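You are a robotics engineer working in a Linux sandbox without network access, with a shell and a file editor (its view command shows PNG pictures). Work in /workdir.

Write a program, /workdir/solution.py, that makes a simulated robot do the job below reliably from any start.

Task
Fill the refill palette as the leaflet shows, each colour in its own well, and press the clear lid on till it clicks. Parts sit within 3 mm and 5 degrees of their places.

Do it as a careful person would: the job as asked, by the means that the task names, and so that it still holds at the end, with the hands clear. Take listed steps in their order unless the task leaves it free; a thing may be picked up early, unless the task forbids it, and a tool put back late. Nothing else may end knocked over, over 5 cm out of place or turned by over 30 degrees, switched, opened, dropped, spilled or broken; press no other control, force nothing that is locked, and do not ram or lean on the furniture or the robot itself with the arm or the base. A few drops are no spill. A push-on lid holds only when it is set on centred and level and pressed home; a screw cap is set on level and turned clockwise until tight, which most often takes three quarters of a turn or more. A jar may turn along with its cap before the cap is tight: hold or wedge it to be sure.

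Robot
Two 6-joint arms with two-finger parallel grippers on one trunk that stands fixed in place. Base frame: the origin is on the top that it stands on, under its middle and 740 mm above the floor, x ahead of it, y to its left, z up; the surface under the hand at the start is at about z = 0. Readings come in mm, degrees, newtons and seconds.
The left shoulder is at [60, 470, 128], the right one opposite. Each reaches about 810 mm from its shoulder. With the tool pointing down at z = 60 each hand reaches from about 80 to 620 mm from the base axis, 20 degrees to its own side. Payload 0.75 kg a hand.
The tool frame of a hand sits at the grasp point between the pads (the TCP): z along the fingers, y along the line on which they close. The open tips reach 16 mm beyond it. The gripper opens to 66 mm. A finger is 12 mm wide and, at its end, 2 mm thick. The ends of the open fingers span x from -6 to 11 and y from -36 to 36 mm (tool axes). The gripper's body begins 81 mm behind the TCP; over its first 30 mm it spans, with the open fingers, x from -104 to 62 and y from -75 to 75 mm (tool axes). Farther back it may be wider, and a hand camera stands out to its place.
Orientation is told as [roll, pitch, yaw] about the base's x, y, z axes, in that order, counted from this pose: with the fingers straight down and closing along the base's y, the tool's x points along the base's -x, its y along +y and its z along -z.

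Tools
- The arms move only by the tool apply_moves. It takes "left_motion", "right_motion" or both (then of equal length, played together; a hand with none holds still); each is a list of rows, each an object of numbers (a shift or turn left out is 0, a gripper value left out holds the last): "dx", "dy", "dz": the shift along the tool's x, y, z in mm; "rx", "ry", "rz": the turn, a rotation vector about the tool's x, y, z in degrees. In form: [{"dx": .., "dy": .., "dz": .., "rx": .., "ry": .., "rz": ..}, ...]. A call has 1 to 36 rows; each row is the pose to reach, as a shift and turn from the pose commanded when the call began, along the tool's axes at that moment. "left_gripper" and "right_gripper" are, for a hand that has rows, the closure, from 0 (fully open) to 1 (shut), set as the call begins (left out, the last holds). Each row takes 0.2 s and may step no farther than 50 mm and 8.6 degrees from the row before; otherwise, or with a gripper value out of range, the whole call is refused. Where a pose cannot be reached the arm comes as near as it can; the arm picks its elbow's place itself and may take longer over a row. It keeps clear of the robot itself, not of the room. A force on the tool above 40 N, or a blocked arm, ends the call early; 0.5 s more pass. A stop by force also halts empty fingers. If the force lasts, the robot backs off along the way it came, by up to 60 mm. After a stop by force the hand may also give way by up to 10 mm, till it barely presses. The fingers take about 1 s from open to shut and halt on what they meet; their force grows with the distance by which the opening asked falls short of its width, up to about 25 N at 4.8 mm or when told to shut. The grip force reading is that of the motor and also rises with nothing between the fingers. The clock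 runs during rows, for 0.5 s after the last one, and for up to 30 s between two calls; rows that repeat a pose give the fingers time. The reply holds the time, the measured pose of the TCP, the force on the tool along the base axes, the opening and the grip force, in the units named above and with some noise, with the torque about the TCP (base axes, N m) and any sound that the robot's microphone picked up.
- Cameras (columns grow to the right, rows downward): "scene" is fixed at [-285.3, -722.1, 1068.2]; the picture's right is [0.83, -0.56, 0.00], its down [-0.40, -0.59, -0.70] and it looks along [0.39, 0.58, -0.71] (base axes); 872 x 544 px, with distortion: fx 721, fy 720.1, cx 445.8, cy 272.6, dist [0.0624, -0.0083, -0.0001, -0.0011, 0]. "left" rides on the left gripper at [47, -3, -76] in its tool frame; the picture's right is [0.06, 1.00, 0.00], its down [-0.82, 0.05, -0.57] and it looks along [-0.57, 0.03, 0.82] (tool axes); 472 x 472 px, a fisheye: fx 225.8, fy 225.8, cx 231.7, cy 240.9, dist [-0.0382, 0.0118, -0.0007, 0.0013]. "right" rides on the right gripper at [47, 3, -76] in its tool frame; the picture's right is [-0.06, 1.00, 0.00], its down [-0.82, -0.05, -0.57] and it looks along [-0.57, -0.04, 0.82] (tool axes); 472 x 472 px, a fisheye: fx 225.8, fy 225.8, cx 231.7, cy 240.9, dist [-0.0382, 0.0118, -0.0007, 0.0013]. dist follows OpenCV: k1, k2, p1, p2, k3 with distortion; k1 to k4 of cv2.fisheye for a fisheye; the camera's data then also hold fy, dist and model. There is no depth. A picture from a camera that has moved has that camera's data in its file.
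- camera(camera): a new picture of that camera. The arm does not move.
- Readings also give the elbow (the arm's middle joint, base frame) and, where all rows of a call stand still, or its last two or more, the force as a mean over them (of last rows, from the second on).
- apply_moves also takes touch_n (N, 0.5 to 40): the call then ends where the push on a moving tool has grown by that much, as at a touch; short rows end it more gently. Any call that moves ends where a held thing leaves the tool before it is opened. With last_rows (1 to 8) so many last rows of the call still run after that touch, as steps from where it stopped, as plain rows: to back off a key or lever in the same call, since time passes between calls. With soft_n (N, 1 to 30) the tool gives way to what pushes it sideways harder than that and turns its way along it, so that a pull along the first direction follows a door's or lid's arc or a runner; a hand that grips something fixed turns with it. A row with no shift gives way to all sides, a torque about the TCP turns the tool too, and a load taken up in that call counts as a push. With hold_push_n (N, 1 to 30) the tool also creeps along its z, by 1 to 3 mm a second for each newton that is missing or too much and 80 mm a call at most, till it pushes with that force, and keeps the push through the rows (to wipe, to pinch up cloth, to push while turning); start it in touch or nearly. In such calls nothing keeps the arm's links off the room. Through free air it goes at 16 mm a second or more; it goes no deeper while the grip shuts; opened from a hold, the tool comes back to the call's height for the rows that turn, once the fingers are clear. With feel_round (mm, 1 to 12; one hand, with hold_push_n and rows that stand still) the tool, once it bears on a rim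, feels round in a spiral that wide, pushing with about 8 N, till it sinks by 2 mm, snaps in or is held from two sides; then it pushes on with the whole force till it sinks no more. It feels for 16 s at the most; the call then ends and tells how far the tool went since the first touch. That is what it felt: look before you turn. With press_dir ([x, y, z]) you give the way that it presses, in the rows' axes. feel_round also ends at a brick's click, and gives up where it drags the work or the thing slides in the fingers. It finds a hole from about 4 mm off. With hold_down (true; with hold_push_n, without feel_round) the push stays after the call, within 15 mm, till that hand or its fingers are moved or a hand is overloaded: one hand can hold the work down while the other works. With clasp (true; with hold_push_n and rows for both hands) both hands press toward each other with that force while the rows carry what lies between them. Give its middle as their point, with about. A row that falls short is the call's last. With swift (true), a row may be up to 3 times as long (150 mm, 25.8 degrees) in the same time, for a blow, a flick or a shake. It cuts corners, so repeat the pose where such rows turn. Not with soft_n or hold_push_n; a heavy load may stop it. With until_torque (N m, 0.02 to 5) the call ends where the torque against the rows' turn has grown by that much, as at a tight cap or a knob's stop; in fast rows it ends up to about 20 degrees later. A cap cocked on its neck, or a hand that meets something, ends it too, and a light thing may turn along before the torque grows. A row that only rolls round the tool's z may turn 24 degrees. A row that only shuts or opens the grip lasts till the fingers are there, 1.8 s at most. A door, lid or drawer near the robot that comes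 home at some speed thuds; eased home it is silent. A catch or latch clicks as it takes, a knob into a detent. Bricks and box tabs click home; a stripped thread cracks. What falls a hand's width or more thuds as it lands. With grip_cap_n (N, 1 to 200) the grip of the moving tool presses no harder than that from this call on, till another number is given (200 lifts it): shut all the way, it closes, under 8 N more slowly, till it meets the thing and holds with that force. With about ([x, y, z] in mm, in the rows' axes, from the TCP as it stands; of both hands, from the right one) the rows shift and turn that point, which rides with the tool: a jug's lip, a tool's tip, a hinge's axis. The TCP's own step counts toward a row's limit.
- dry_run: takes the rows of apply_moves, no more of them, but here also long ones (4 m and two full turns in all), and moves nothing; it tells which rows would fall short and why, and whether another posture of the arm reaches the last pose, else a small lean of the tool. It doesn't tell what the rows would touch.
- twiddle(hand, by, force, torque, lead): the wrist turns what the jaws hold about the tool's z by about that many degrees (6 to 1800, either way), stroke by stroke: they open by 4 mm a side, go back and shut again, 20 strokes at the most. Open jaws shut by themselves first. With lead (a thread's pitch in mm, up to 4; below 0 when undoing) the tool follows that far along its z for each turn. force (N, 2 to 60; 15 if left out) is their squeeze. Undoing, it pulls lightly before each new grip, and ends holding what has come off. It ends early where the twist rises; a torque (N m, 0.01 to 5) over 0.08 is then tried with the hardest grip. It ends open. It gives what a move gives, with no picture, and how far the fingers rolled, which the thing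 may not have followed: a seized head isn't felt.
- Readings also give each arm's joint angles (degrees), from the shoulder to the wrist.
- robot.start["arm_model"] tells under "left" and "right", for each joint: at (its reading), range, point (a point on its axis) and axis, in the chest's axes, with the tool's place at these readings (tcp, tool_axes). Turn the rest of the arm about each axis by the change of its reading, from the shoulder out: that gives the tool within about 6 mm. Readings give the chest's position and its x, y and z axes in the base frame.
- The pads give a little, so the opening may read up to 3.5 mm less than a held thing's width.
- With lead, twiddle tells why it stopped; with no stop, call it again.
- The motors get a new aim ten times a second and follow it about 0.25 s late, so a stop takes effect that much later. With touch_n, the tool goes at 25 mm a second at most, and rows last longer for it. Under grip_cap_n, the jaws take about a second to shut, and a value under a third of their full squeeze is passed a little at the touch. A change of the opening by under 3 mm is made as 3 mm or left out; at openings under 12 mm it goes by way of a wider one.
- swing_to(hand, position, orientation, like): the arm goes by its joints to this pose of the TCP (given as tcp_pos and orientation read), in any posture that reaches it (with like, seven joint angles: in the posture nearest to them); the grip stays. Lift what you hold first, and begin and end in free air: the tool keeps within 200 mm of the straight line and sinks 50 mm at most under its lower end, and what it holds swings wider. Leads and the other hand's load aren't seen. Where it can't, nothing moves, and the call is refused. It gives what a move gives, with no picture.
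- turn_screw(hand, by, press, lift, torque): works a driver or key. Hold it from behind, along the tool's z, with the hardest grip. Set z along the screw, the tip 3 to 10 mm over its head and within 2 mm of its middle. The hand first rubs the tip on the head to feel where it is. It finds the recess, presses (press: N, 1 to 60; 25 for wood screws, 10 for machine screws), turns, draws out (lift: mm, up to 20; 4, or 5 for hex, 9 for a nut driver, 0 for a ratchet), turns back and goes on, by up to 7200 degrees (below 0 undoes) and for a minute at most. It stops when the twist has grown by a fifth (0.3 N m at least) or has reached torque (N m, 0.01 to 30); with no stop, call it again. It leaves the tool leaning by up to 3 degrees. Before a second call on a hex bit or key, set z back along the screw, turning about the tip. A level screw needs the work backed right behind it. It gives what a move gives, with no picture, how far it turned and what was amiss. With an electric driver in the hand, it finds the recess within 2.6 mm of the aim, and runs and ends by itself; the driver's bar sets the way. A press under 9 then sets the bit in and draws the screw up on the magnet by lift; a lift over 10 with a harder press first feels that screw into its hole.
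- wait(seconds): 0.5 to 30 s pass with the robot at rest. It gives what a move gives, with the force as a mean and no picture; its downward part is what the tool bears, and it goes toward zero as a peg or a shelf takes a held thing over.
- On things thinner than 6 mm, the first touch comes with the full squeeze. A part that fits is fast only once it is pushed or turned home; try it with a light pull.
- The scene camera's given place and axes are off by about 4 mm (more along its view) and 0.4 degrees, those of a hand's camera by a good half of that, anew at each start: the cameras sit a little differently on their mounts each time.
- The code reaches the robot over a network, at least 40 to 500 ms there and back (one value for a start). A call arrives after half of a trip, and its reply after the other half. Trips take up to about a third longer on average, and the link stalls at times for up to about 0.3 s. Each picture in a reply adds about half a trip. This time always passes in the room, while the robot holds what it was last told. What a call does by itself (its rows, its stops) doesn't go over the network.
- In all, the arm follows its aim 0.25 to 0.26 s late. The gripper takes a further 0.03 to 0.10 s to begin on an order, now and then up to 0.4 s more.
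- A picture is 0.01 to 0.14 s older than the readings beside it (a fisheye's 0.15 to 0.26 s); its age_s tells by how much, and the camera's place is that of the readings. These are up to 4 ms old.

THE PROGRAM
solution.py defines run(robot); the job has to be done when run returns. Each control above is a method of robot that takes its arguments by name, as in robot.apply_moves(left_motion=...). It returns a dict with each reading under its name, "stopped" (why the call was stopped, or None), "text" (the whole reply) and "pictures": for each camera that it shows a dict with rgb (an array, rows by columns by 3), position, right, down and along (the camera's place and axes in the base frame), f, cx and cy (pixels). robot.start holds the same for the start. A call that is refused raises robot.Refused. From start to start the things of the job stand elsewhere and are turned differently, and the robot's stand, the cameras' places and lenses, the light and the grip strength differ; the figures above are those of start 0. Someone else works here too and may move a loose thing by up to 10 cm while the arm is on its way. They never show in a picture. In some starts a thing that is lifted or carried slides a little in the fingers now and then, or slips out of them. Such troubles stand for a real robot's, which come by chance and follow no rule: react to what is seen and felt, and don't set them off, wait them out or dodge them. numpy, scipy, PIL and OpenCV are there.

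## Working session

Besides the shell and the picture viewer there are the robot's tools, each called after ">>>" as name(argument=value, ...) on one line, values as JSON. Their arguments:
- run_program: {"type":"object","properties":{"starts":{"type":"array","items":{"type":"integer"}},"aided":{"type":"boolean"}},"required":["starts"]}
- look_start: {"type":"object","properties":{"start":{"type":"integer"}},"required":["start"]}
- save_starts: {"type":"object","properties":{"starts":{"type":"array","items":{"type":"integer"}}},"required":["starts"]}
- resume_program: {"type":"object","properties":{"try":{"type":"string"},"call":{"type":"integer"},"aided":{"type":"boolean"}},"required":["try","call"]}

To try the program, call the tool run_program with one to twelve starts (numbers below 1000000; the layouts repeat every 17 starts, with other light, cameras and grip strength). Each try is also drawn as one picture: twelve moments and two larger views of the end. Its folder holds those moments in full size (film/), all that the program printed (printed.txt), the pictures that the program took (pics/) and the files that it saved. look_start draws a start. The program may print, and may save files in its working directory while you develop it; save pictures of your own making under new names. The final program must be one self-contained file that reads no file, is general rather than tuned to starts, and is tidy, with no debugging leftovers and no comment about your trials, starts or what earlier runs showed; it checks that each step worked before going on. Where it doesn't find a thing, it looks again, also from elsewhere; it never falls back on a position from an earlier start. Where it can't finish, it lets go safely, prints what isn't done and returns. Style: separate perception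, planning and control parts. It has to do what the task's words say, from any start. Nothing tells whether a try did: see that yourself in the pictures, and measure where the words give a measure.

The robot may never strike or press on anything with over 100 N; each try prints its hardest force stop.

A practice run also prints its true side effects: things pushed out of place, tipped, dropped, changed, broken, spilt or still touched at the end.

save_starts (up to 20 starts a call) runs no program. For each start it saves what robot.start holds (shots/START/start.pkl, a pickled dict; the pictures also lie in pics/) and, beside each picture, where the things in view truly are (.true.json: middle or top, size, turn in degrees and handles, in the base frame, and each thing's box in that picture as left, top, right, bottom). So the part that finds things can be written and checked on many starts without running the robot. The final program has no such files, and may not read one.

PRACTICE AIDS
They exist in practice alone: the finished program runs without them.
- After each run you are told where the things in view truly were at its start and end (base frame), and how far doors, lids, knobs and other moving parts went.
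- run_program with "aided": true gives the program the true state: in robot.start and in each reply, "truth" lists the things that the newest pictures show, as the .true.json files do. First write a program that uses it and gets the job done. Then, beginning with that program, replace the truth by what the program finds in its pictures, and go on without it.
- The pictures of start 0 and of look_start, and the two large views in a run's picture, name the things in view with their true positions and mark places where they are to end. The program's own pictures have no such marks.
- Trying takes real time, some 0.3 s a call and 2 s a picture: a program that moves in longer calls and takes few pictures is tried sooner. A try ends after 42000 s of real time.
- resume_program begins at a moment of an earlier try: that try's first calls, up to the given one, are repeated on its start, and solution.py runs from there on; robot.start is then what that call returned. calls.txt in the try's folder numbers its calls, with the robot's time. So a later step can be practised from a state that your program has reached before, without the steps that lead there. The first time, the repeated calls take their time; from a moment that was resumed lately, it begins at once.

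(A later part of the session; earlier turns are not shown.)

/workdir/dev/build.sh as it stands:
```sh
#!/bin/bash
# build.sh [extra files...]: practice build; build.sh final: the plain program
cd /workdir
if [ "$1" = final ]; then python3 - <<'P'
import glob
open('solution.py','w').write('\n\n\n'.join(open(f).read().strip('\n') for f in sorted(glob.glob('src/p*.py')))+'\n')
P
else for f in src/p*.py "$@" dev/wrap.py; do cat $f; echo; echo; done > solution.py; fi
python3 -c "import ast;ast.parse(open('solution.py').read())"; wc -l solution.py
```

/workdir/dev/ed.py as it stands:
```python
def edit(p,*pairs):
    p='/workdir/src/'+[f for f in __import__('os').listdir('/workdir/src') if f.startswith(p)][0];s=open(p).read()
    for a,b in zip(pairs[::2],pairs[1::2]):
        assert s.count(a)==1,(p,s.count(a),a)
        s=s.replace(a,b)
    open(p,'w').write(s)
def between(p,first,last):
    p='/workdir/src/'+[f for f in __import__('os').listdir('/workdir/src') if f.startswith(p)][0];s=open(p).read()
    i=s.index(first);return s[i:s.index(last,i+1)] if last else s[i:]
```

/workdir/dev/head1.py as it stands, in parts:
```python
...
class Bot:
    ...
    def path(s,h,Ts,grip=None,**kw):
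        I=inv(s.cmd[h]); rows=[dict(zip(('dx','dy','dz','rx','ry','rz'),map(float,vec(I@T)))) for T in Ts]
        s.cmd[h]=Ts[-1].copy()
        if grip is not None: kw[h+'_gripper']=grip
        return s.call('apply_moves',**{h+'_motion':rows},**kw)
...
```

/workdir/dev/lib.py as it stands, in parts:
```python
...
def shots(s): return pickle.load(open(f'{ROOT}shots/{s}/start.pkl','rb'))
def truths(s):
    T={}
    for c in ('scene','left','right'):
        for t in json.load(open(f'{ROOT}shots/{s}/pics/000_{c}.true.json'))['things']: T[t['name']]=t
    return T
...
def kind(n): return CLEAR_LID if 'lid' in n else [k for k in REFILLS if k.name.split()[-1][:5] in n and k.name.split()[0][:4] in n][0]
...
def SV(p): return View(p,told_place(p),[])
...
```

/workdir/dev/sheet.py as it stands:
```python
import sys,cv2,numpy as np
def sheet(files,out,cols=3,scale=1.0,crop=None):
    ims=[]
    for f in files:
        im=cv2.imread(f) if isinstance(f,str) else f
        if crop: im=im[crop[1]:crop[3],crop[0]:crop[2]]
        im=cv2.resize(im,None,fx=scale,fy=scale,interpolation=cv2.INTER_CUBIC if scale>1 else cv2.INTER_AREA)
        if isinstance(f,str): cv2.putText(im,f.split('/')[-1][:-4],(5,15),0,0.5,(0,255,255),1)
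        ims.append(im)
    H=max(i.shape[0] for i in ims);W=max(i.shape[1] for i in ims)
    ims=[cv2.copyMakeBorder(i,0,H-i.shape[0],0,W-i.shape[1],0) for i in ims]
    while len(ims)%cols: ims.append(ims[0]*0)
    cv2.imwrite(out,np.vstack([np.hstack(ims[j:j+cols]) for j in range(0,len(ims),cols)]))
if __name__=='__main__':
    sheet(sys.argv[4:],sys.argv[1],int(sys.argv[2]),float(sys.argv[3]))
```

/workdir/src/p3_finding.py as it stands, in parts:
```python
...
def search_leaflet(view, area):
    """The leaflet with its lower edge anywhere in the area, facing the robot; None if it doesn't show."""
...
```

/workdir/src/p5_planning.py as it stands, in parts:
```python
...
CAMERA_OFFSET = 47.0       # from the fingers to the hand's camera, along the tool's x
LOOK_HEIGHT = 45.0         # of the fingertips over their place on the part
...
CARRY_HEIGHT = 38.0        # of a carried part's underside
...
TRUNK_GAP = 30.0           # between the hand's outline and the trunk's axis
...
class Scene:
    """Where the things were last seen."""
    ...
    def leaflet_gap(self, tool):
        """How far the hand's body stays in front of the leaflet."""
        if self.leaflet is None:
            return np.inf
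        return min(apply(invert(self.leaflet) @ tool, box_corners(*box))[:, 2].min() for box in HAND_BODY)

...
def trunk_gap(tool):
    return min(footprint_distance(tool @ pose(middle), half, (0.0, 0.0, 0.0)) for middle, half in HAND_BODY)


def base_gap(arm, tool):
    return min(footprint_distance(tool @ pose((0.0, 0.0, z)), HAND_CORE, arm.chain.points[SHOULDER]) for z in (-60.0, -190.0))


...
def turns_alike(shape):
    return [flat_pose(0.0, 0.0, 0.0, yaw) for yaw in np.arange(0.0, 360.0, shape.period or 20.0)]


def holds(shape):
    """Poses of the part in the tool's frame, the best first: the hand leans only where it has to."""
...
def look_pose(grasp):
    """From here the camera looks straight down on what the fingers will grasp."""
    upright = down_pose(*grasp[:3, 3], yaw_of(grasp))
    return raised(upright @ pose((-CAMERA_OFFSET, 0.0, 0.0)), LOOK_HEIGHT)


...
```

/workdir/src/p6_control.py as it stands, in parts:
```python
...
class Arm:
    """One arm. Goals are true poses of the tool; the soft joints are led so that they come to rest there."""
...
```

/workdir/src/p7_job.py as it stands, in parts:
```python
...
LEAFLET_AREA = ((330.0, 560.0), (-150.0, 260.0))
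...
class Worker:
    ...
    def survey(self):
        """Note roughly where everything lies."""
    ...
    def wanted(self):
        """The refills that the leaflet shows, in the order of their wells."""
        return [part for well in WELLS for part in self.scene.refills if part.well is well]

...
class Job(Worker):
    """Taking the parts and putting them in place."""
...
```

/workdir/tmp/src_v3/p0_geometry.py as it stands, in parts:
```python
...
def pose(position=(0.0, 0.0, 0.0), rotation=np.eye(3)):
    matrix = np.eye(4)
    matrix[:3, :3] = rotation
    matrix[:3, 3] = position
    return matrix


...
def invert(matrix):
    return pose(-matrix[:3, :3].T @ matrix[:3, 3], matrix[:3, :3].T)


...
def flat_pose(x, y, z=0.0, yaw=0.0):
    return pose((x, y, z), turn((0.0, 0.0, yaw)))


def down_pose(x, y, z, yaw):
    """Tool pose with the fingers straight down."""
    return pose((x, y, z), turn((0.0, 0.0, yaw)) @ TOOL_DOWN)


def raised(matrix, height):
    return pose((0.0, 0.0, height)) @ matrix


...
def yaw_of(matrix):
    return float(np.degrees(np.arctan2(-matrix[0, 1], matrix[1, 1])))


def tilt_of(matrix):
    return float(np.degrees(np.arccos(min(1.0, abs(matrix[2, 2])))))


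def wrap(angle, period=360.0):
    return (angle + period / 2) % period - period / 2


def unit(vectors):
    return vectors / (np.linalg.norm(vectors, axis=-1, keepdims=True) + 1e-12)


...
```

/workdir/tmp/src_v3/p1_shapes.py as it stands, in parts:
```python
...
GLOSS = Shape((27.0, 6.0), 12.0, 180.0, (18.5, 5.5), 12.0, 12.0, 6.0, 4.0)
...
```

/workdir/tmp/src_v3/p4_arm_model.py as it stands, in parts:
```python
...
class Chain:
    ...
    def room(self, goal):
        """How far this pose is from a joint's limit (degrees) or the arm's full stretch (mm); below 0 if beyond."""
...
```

```bash
cd /workdir && cat dev/lib.py dev/wrap.py dev/sm.py && time python3 dev/x10.py
```

```text
"""Loads the program's parts (without the job) for offline work."""
import glob,pickle,json,sys,os
import numpy as np, cv2
np.set_printoptions(precision=2,suppress=True,linewidth=200)
ROOT='/workdir/'
for f in sorted(glob.glob(ROOT+'src/p*.py')): exec(compile(open(f).read(),f,'exec'))
from sheet import sheet
def tool_read(rep,h): return pose(rep[h+'_tcp_pos'],Rotation.from_euler('xyz',rep[h+'_orientation'],degrees=True).as_matrix()@TOOL_DOWN)
def show(view,g=0.7,k=200): return (np.clip(view.image*np.array([1.18,1,.76])*k/255*0.8,0,1)**g*255).astype(np.uint8)[...,::-1].copy()
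def dots(im,px,col=(0,255,0),z=1,o=(0,0),r=1):
    for a in px:
        if np.all(np.abs(a)<5000): cv2.circle(im,tuple(int(x) for x in ((a-o+.5)*z-.5)*16),int(16*r),col,-1,cv2.LINE_AA,4)
def shots(s): return pickle.load(open(f'{ROOT}shots/{s}/start.pkl','rb'))
def truths(s):
    T={}
    for c in ('scene','left','right'):
        for t in json.load(open(f'{ROOT}shots/{s}/pics/000_{c}.true.json'))['things']: T[t['name']]=t
    return T
def load(run):
    L,N=pickle.load(open(f'{ROOT}runs/{run}/log.pkl','rb'))
    return L,N
def picture(L,i,h=None):
    P=L[i][2]['pictures'];p=dict(P[h] if h else next(iter(P.values())));p['rgb']=cv2.imdecode(p['rgb'],1);return p
def tru(rep,name):
    for t in rep['truth']:
        if name in t['name']: return t
def overlay(v,T,model,z=1,crop=None):
    im=show(v)
    if z!=1: im=cv2.resize(im,None,fx=z,fy=z,interpolation=cv2.INTER_CUBIC)
    P=[]
    for e in model:
        e=e.moved(T);f,a,iv,g=find_edges(v,e,2);px=v.project(e.points);ok=g&(np.abs(((px-f)*a).sum(1))<.7)
        dots(im,px[ok],(0,255,0),z);dots(im,px[iv&~ok],(0,0,255),z);P.append(px)
    if crop:
        c=(np.vstack(P).mean(0)*z).astype(int);r=int(crop*z);im=cv2.copyMakeBorder(im,r,r,r,r,0)[max(c[1],0):max(c[1],0)+2*r,max(c[0],0):max(c[0],0)+2*r]
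    return im
def kind(n): return CLEAR_LID if 'lid' in n else [k for k in REFILLS if k.name.split()[-1][:5] in n and k.name.split()[0][:4] in n][0]
_TB={}
def V(L,i,d):
    h=next(iter(L[i][2]['pictures']));key=(id(L),len(L),h)
    if key not in _TB:
        _TB[key]=[]
        for j in [j for j,l in enumerate(L) if l[0]=='camera' and h in l[2]['pictures']][:4]: p=picture(L,j);View(p,told_place(p),_TB[key])
    return View(picture(L,i),d['place'],_TB[key],d['mount'],d['opening'])
def SV(p): return View(p,told_place(p),[])
def part_overlay(v,k,T,z=3,crop=70): return overlay(v,T,lid_edges() if k.shape is LID else face_edges(apply(invert(T),v.eye),k),z,crop)

# ---- practice logging (not part of the final program)
import pickle as _pickle, traceback as _tb, time as _time
_LOG=[];_NOTES=[]
import dataclasses as _dc
def _plain(x):
    if _dc.is_dataclass(x): return {f.name:_plain(getattr(x,f.name)) for f in _dc.fields(x)}
    if isinstance(x,(list,tuple)): return [_plain(y) for y in x]
    if isinstance(x,dict): return {k:_plain(y) for k,y in x.items()}
    if isinstance(x,np.ndarray): return x.copy()
    return x if isinstance(x,(int,float,str,bool,type(None),np.generic)) else type(x).__name__
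def note(kind,**kw): _NOTES.append((len(_LOG)-1,kind,_plain(kw)))
class _Spy:
    def __init__(s,r):
        s._r=r;s.start=r.start;s.Refused=r.Refused;s._rec('start',{},r.start)
    def _rec(s,name,kw,rep):
        rep=dict(rep)
        if rep.get('pictures'):
            for p in rep['pictures'].values(): p['call']=len(_LOG)
            rep['pictures']={k:{a:(cv2.imencode('.png',b)[1] if a=='rgb' else b) for a,b in p.items()} for k,p in rep['pictures'].items()}
        _LOG.append((name,kw,rep))
    def __getattr__(s,name):
        def call(**kw):
            rep=getattr(s._r,name)(**kw);s._rec(name,kw,rep);return rep
        return call
def _spy_fn(name,summary):
    f=globals()[name]
    def g(*a,**k):
        r=f(*a,**k);note(name,**summary(r,*a,**k));return r
    globals()[name]=g
def _spy_m(cls,name,summary,before=False):
    f=getattr(cls,name)
    def g(self,*a,**k):
        if before: note(name,**summary(None,self,*a,**k));return f(self,*a,**k)
        n=len(_LOG);r=f(self,*a,**k);note(name,calls=len(_LOG)-n,**summary(r,self,*a,**k));return r
    setattr(cls,name,g)
_spy_fn('track_part',lambda r,v,k,g,*a:dict(part=k.name,guess=g,fit=r))
_spy_fn('search_part',lambda r,v,k,area,floor,*a:dict(part=k.name,area=area,floor=floor,fit=r))
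_spy_fn('follow_palette',lambda r,v,last,c,*a:dict(last=last,fit=r,seated=[(s.name,p) for s,p in c[1]]))
_spy_fn('crossing',lambda r,s,sh:dict(pose=r))
_spy_fn('resting_pose',lambda r,v,sh,seen,e,first,*a:dict(pose=r,first=first,seen=seen))
_spy_m(Arm,'look',lambda r,s:dict(hand=s.hand,place=r.place,mount=s.mount,opening=s.opening,tool=s.tool))
_spy_m(Arm,'sink',lambda r,s,p,h,w:dict(left=r-h,height=h,at=apply(s.tool,p)))
_spy_m(Arm,'settle',lambda r,s,*a:dict())
_spy_m(Arm,'press',lambda r,s,*a:dict(click=s.clicked,tool=s.tool))
_spy_m(Arm,'find_camera',lambda r,s:dict(ok=r))
_spy_m(Job,'calibrate',lambda r,s,a:dict(hand=a.hand,off=a.calibration.offsets,lift=a.calibration.lift,n=len(a.calibration.sightings),pal=s.scene.palette))
_spy_m(Job,'survey',lambda r,s:dict(pal=s.scene.palette,lid=s.scene.lid.pose,leaflet=s.scene.leaflet,hints={p.kind.name:p.pose for p in s.scene.refills},read=len(s.wanted())))
_spy_m(Job,'put_in_place',lambda r,s,p:dict(part=p.kind.name),True)
_spy_m(Job,'pick_up',lambda r,s,p:dict(part=p.kind.name,hand=s.arm.hand,held=s.load.held,opening=s.arm.opening))
_spy_m(Job,'line_up',lambda r,s,n:dict(target=r,held=s.load.held))
_spy_m(Job,'check_seated',lambda r,s,p:dict(seat=p.seat,well=well_pose(p.well)))
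_spy_m(Job,'recover',lambda r,s:dict(),True)
_spy_m(Job,'hand_over',lambda r,s:dict(),True)
_run=run
def run(robot):
    t=_time.time()
    try: _run(_Spy(robot))
    except Exception: print(_tb.format_exc()[-1500:])
    finally:
        _pickle.dump((_LOG,_NOTES),open('log.pkl','wb'))
        print('calls',len(_LOG),'pics',sum(l[0]=='camera' for l in _LOG),'real',int(_time.time()-t),'cpu',int(_time.process_time()))
def truth(rep,name):
    for t in rep['truth']:
        if name in t['name']: return t
"""sm.py run [from to] [-v]: the notes of a practice run."""
import sys;sys.path.insert(0,'/workdir/dev')
from lib import *
def P(T): return 'None' if T is None else '(%.1f %.1f %.1f y%.1f t%.1f)'%(*T[:3,3],yaw_of(T),tilt_of(T))
def F(f): return 'None' if f is None else P(f['pose'])+' n%d s%.2f'%(f['count'],f['support'])
def line(L,i,tag,d):
    t=L[i][2].get('time_s',0)
    if tag=='track_part': s=d['part']+' '+P(d['guess'])+' -> '+F(d['fit'])
    elif tag=='search_part': s=d['part']+' floor %.0f '%d['floor']+F(d['fit'])
    elif tag=='follow_palette': s=F(d['fit'])
    elif tag in('crossing','resting_pose'): s=P(d['pose'])
    elif tag=='look': s=d['hand']+' '+P(d['tool'])+' op %.1f'%d['opening']
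    elif tag=='sink': s='left %.1f at %s calls %d'%(d['left'],d['at'],d['calls'])
    elif tag=='settle': s='calls %d'%d['calls']
    elif tag=='press': s='click %s %s calls %d'%(d['click'],P(d['tool']),d['calls'])
    elif tag=='calibrate': s='%s off %s lift %.1f n %d pal %s'%(d['hand'],d['off'],d['lift'],d['n'],P(d['pal']))
    elif tag=='survey': s='pal %s lid %s read %d missing %s'%(P(d['pal']),P(d['lid']),d['read'],[k for k,v in d['hints'].items() if v is None])
    elif tag=='pick_up': s='%s %s held %s op %.1f calls %d'%(d['part'],d['hand'],P(d['held']),d['opening'],d['calls'])
    elif tag=='line_up': s='%s held %s calls %d'%(P(d['target']),P(d['held']),d['calls'])
    elif tag=='check_seated': s='off %s yaw %.1f'%((d['seat'][:3,3]-d['well'][:3,3]),wrap(yaw_of(d['seat']),90))
    else: s=str({k:(P(v) if isinstance(v,np.ndarray) and v.shape==(4,4) else v) for k,v in d.items()})
    return '%4d %5.0f %s %s'%(i,t,tag,s)
if __name__=='__main__':
    a=[x for x in sys.argv[1:] if x[0]!='-'];L,N=load(a[0]);lo,hi=(int(a[1]),int(a[2])) if len(a)>2 else (0,1e9)
    quiet=() if '-v' in sys.argv else ('track_part','search_part','look','follow_palette','resting_pose','find_camera')+(('settle','sink','line_up','crossing','pick_up') if '-q' in sys.argv else ())
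    for i,tag,d in N:
        if lo<=i<=hi and tag not in quiet: print(line(L,i,tag,d))
0 ['brus:left trunk 64', 'lip :right trunk 278', 'lid:right pitch 0 yaw -90 room 32 turn 83'] 2s [2, 2]
1 ['brus:right trunk 126', 'lip :right trunk 239', 'lid:right pitch 0 yaw -90 room 29 turn 14'] 2s [1, 2]
2 ['brus:left trunk 59', 'lip :right trunk 192', 'lid:right pitch 0 yaw -90 room 18 turn -62'] 2s [2, 2]
3 ['brus:right trunk 124', 'lip :right trunk 214', 'lid:right pitch 0 yaw -90 room 23 turn -14'] 2s [1, 2]
4 ['brus:right trunk 105', 'lip :right trunk 280', 'lid:right pitch 0 yaw -90 room 26 turn 17'] 2s [2, 2]
5 ['brus:right trunk 89', 'lip :right trunk 160', 'lid:right pitch 0 yaw -90 room 28 turn -80'] 2s [2, 2]
6 ['brus:left trunk 63', 'lip :right trunk 220', 'lid:right pitch 14 yaw -90 room 17 turn -6'] 2s [2, 2]
7 ['brus:right trunk 199', 'lip :right trunk 132', 'lid:right pitch 0 yaw -90 room 25 turn -19'] 2s [2, 2]
8 ['brus:right trunk 150', 'lip :right trunk 112', 'lid:right pitch 0 yaw -90 room 27 turn 1'] 2s [1, 2]
9 ['brus:right trunk 94', 'lip :right trunk 274', 'lid:right pitch 0 yaw -90 room 7 turn 176'] 2s [1, 2]
10 ['brus:right trunk 57', 'lip :right trunk 276', 'lid:right pitch 0 yaw -90 room 25 turn 56'] 2s [1, 2]
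11 ['brus:left trunk 55', 'lip :right trunk 146', 'lid:right pitch 0 yaw -90 room 18 turn -12'] 2s [2, 2]
12 ['brus:right trunk 109', 'lip :right trunk 149', 'lid:right pitch 0 yaw -90 room 24 turn -7'] 2s [2, 2]
13 ['brus:relay-right', 'lip :relay-right', 'lid:right pitch 14 yaw -90 room 29 turn 84'] 2s [2, 2]
14 ['brus:right trunk 231', 'lip :right trunk 46', 'lid:right pitch 0 yaw -90 room 26 turn -4'] 2s [1, 2]
15 ['brus:right trunk 143', 'lip :right trunk 282', 'lid:right pitch 0 yaw -90 room 27 turn 12'] 2s [1, 2]
16 ['brus:right trunk 199', 'lip :NONE', 'lid:right pitch 0 yaw -90 room 19 turn -6'] 2s [0, 2]
real	0m38.910s
user	0m38.930s
sys	0m0.132s
```

```bash
cd /workdir && cat > dev/z1.py <<'E'
import sys;sys.path.insert(0,'/workdir/dev')
from lib import *
class R: pass
for s in range(17):
    T=truths(s)
    print(s,[(n[:12],np.round(t['centre']).astype(int).tolist(),round(t['yaw'])) for n,t in T.items() if 'gloss' in n or 'brush' in n or n=='refill palette' or 'lid' in n])
s=16
r=R();r.start=shots(s);A=[Arm(r,'left'),Arm(r,'right')];S=Scene();T=truths(s)
t=T['refill palette'];S.palette=flat_pose(*t['centre'][:2],0,t['yaw'])
S.leaflet=search_leaflet(SV(r.start['pictures']['scene']),LEAFLET_AREA).pose
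t=[t for n,t in T.items() if 'gloss' in n][0];print(t)
placed=flat_pose(*t['centre'][:2],0,t['yaw'])
for held in holds(GLOSS):
  for a in A:
    for turned in turns_alike(GLOSS):
        tool=placed@turned@invert(held)
        tools=[tool,raised(tool,CARRY_HEIGHT),look_pose(tool)]
        print(a.hand,round(tilt_of(held)),round(yaw_of(tool)),[round(trunk_gap(x)) for x in tools],[round(base_gap(a,x)) for x in tools],[round(S.leaflet_gap(x)) for x in tools],[round(a.chain.room(x)) for x in tools])
E
python3 dev/z1.py
```

```text
0 [('refill palet', [299, -2, 7], -6), ('double-ended', [93, -104, 6], 38), ('mini lip glo', [214, -268, 10], -84), ('clear palett', [314, -208, 28], -89), ('lid tray', [284, -208, 13], -89)]
1 [('refill palet', [252, 33, 7], -76), ('double-ended', [121, -162, 6], 6), ('mini lip glo', [208, -226, 10], -3), ('clear palett', [310, -210, 28], -90), ('lid tray', [280, -210, 13], -90)]
2 [('refill palet', [256, 63, 7], -152), ('double-ended', [102, -70, 6], -16), ('mini lip glo', [215, -149, 10], -82), ('clear palett', [310, -210, 28], -90), ('lid tray', [280, -210, 13], -90)]
3 [('refill palet', [301, 34, 7], 78), ('double-ended', [89, -180, 6], -115), ('mini lip glo', [138, -270, 6], 167), ('clear palett', [315, -236, 28], -88)]
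4 [('refill palet', [246, 44, 7], -72), ('double-ended', [92, -181, 6], -97), ('mini lip glo', [215, -270, 10], -84), ('clear palett', [316, -210, 28], -89)]
5 [('refill palet', [303, 16, 7], 10), ('double-ended', [97, -115, 6], -58), ('mini lip glo', [121, -207, 6], 62), ('clear palett', [310, -210, 28], -90), ('lid tray', [280, -210, 13], -90)]
6 [('refill palet', [294, 65, 7], -93), ('double-ended', [117, -79, 6], 30), ('mini lip glo', [190, -265, 10], 97), ('clear palett', [310, -218, 28], -87)]
7 [('refill palet', [252, 48, 7], -109), ('double-ended', [208, -168, 10], -90), ('mini lip glo', [82, -193, 6], -166), ('clear palett', [310, -210, 28], -90), ('lid tray', [280, -210, 13], -90)]
8 [('refill palet', [287, 23, 7], -87), ('double-ended', [102, -183, 6], 116), ('mini lip glo', [182, -66, 6], -83), ('clear palett', [315, -220, 28], -88)]
9 [('refill palet', [322, 46, 7], -94), ('double-ended', [102, -152, 6], 143), ('mini lip glo', [208, -268, 10], -85), ('clear palett', [310, -210, 28], -90), ('lid tray', [280, -210, 13], -90)]
10 [('refill palet', [246, 46, 7], -33), ('double-ended', [65, -97, 6], -55), ('mini lip glo', [218, -262, 10], -84), ('clear palett', [320, -203, 28], -89)]
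11 [('refill palet', [279, 51, 7], 78), ('double-ended', [105, -86, 6], 79), ('mini lip glo', [110, -204, 6], 104), ('clear palett', [310, -210, 28], -90)]
12 [('refill palet', [260, 46, 7], 83), ('double-ended', [116, -128, 6], 176), ('mini lip glo', [108, -193, 6], -107), ('clear palett', [310, -210, 28], -90), ('lid tray', [280, -210, 13], -90)]
13 [('refill palet', [242, 88, 7], 174), ('double-ended', [221, -141, 10], 94), ('mini lip glo', [122, -107, 6], -93), ('clear palett', [310, -160, 28], -90), ('lid tray', [280, -160, 13], -90)]
14 [('refill palet', [292, 27, 7], -92), ('double-ended', [214, -226, 10], -104), ('mini lip glo', [67, -115, 6], -94), ('clear palett', [318, -209, 28], -88)]
15 [('refill palet', [248, 39, 7], -78), ('double-ended', [66, -214, 6], 44), ('mini lip glo', [212, -275, 10], -85), ('clear palett', [314, -216, 28], -90)]
16 [('refill palet', [278, 50, 7], -96), ('double-ended', [208, -168, 10], -90), ('mini lip glo', [94, -76, 6], -96), ('clear palett', [310, -210, 28], -90), ('lid tray', [280, -210, 13], -90)]
{'name': 'mini lip gloss', 'centre': [94.0, -76.0, 6.0], 'size': [54.0, 12.0, 12.0], 'yaw': -96.0, 'tilt': 0, 'foot_top_z': [0.0, 12.0], 'box': [141, 8, 193, 28]}
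left 0 -96 [49, 49, 91] [521, 521, 568] [268, 286, 294] [24, 26, -7]
left 0 84 [44, 44, 26] [515, 515, 468] [267, 286, 284] [5, 5, 6]
right 0 -96 [49, 49, 91] [370, 370, 323] [268, 286, 294] [-4, -4, -4]
right 0 84 [44, 44, 26] [376, 376, 423] [267, 286, 284] [51, 55, 48]
left 15 -96 [31, 31, 88] [468, 468, 564] [261, 279, 294] [35, 38, -3]
left 15 84 [65, 65, 26] [535, 535, 472] [271, 289, 285] [0, -6, 6]
right 15 -96 [31, 31, 88] [390, 390, 327] [261, 279, 294] [-4, -4, -4]
right 15 84 [65, 65, 26] [323, 323, 420] [271, 289, 285] [58, 61, 48]
left 15 -96 [70, 70, 93] [541, 541, 572] [271, 289, 294] [-5, -12, -10]
left 15 84 [28, 28, 26] [463, 463, 465] [260, 278, 283] [8, 7, 6]
right 15 -96 [70, 70, 93] [318, 318, 320] [271, 289, 294] [-3, -3, -4]
right 15 84 [28, 28, 26] [396, 396, 427] [260, 278, 283] [42, 45, 47]
```

>>> look_start(start=16)

```text
time_s: 0.0
left_tcp_pos: [311.6, 279.6, 299.6]
left_orientation: [0.5, 0.6, 0.0]
left_force: [0.3, 0.0, 0.2]
left_wrist_torque: [0.01, 0.0, 0.0]
left_opening: 66.1
left_finger_force: 0.1
left_joint angles: [37.2, -6.3, 0.0, 83.5, 0.0, 103.7, 37.1]
left_elbow: [81.0, 453.9, 433.0]
right_tcp_pos: [288.7, -15.5, 210.2]
right_orientation: [-0.8, 0.4, 0.3]
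right_force: [-0.5, 0.0, 0.1]
right_wrist_torque: [0.03, -0.03, 0.02]
right_opening: 66.1
right_finger_force: 0.2
right_joint angles: [63.3, 34.9, 0.0, 41.7, 0.1, 104.4, 63.0]
right_elbow: [159.0, -273.0, 339.9]
chest position: [0.0, 0.0, 128.1]
chest axes: [[1.0, 0.0004, 0.0], [-0.0004, 1.0, 0.0], [0.0, 0.0, 1.0]]
pictures: runs/019_start16/pics/000_scene.png, runs/019_start16/pics/000_right.png, runs/019_start16/pics/000_left.png
```

```bash
cd /workdir && python3 - <<'E'
import sys;sys.path.insert(0,'dev')
from ed import *
edit('p5','''    """From here the camera looks straight down on what the fingers will grasp."""
    upright = down_pose(*grasp[:3, 3], yaw_of(grasp))
    return raised(upright @ pose((-CAMERA_OFFSET, 0.0, 0.0)), LOOK_HEIGHT)
''','''    """From here the camera looks straight down on what the fingers will grasp, or nearly so beside the trunk."""
    tool = raised(down_pose(*grasp[:3, 3], yaw_of(grasp)) @ pose((-CAMERA_OFFSET, 0.0, 0.0)), LOOK_HEIGHT)
    outward = unit(tool[:3, 3] * (1, 1, 0))
    return pose(outward * np.clip(TRUNK_GAP + 20.0 - trunk_gap(tool), 0.0, 25.0)) @ tool
''')
E
time python3 dev/x10.py; dev/build.sh
```

```text
0 ['brus:left trunk 64', 'lip :right trunk 278', 'lid:right pitch 0 yaw -90 room 32 turn 83'] 2s [2, 2]
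1 ['brus:right trunk 126', 'lip :right trunk 239', 'lid:right pitch 0 yaw -90 room 29 turn 14'] 2s [1, 2]
2 ['brus:left trunk 59', 'lip :right trunk 192', 'lid:right pitch 0 yaw -90 room 18 turn -62'] 2s [2, 2]
3 ['brus:right trunk 124', 'lip :right trunk 214', 'lid:right pitch 0 yaw -90 room 23 turn -14'] 2s [1, 2]
4 ['brus:right trunk 105', 'lip :right trunk 280', 'lid:right pitch 0 yaw -90 room 26 turn 17'] 2s [2, 2]
5 ['brus:right trunk 89', 'lip :right trunk 160', 'lid:right pitch 0 yaw -90 room 28 turn -80'] 2s [2, 2]
6 ['brus:left trunk 63', 'lip :right trunk 220', 'lid:right pitch 14 yaw -90 room 17 turn -6'] 2s [2, 2]
7 ['brus:right trunk 199', 'lip :right trunk 132', 'lid:right pitch 0 yaw -90 room 25 turn -19'] 2s [2, 2]
8 ['brus:right trunk 150', 'lip :right trunk 112', 'lid:right pitch 0 yaw -90 room 27 turn 1'] 2s [1, 2]
9 ['brus:right trunk 94', 'lip :right trunk 274', 'lid:right pitch 0 yaw -90 room 7 turn 176'] 2s [1, 2]
10 ['brus:right trunk 57', 'lip :right trunk 276', 'lid:right pitch 0 yaw -90 room 25 turn 56'] 2s [1, 2]
11 ['brus:left trunk 55', 'lip :right trunk 146', 'lid:right pitch 0 yaw -90 room 18 turn -12'] 2s [2, 2]
12 ['brus:right trunk 109', 'lip :right trunk 149', 'lid:right pitch 0 yaw -90 room 24 turn -7'] 2s [2, 2]
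13 ['brus:relay-right', 'lip :relay-right', 'lid:right pitch 14 yaw -90 room 29 turn 84'] 2s [2, 2]
14 ['brus:right trunk 231', 'lip :right trunk 46', 'lid:right pitch 0 yaw -90 room 26 turn -4'] 2s [1, 2]
15 ['brus:right trunk 143', 'lip :right trunk 282', 'lid:right pitch 0 yaw -90 room 27 turn 12'] 2s [1, 2]
16 ['brus:right trunk 199', 'lip :right trunk 43', 'lid:right pitch 0 yaw -90 room 19 turn -6'] 2s [0, 2]
1927 solution.py
real	0m38.190s
user	0m38.240s
sys	0m0.120s
```

```bash
cd /workdir && ls shots | tr '\n' ' '; cat > dev/z2.py <<'E'
import sys;sys.path.insert(0,'/workdir/dev')
from lib import *
import time
class R: pass
for s in (sys.argv[1:] or sorted(os.listdir('shots'),key=int)):
    s=int(s);r=R();r.start=shots(s);J=Job(r);T=truths(s);t0=time.time()
    J.overview=lambda: SV(r.start['pictures']['scene'])
    J.survey();S=J.scene
    t=T['refill palette'];e=None if S.palette is None else np.round(np.r_[S.palette[:2,3]-t['centre'][:2],wrap(yaw_of(S.palette)-t['yaw'])],1)
    t=T['clear palette lid'];l=None if S.lid.pose is None else np.round(np.r_[S.lid.pose[:2,3]-t['centre'][:2],wrap(yaw_of(S.lid.pose)-t['yaw'],180)],1)
    bad=[]
    for p in S.refills:
        t=[t for n,t in T.items() if p.kind.name.split()[-1][:5] in n and p.kind.name.split()[0][:4] in n]
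        if not t: continue
        if p.pose is None: bad.append(p.kind.name[:5]+':none')
        elif np.linalg.norm(p.pose[:2,3]-t[0]['centre'][:2])>15: bad.append(p.kind.name[:5]+':%d'%np.linalg.norm(p.pose[:2,3]-t[0]['centre'][:2]))
    print(s,'pal',e,'lid',l,'read',len(J.wanted()),bad,'%.1fs'%(time.time()-t0))
E
python3 dev/z2.py
```

```text
0 1 10 11 12 13 14 15 16 2 3 4 5 6 7 8 9 0 pal [1.9 1.6 0.1] lid None read 0 [] 4.4s
1 pal [-5.6 -0.4 -0.2] lid None read 0 [] 4.4s
2 pal [-10.1   5.2   0.7] lid None read 0 [] 4.2s
3 pal [ 6.8  0.6 -0.1] lid [ 7.6 -0.6 -0.2] read 10 [] 3.7s
4 pal [-6.9  5.2 -0.5] lid [-5.5  5.2  0.1] read 10 [] 4.4s
5 pal [-11.   -1.8  -0.2] lid None read 0 [] 4.2s
6 pal [-3.6 -3.2  0. ] lid None read 10 ['lip g:none'] 4.7s
7 pal [ 6.5 -1.1  0. ] lid None read 0 [] 4.5s
8 pal [-2.9 -1.1 -0.9] lid None read 0 [] 4.6s
9 pal [14.  -0.5  0.4] lid None read 0 ['black:15', 'gold :16', 'blue :15', 'pink :15', 'orang:15', 'brush:15', 'lip g:20'] 4.6s
10 pal [-4.3 -5.2  0.1] lid [-4.4 -5.  -0.1] read 10 [] 3.7s
11 pal [-6.   4.7 -0.1] lid [-5.5  2.1  0.1] read 10 [] 3.6s
12 pal [-3.9  5.1 -0.1] lid None read 0 [] 4.2s
13 pal [ 0.5 -4.1  0.4] lid None read 0 [] 4.5s
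14 pal [ 7.4  7.  -0.1] lid None read 10 ['brown:16', 'purpl:16', 'pink :15', 'orang:15', 'brush:none'] 4.7s
15 pal None lid [ 5.4 -2.1  0.3] read 10 [] 4.4s
16 pal [ 1.2 -3.4 -0.2] lid [ 3.2 -2.4  0.2] read 0 ['brush:141', 'lip g:none'] 4.3s
```

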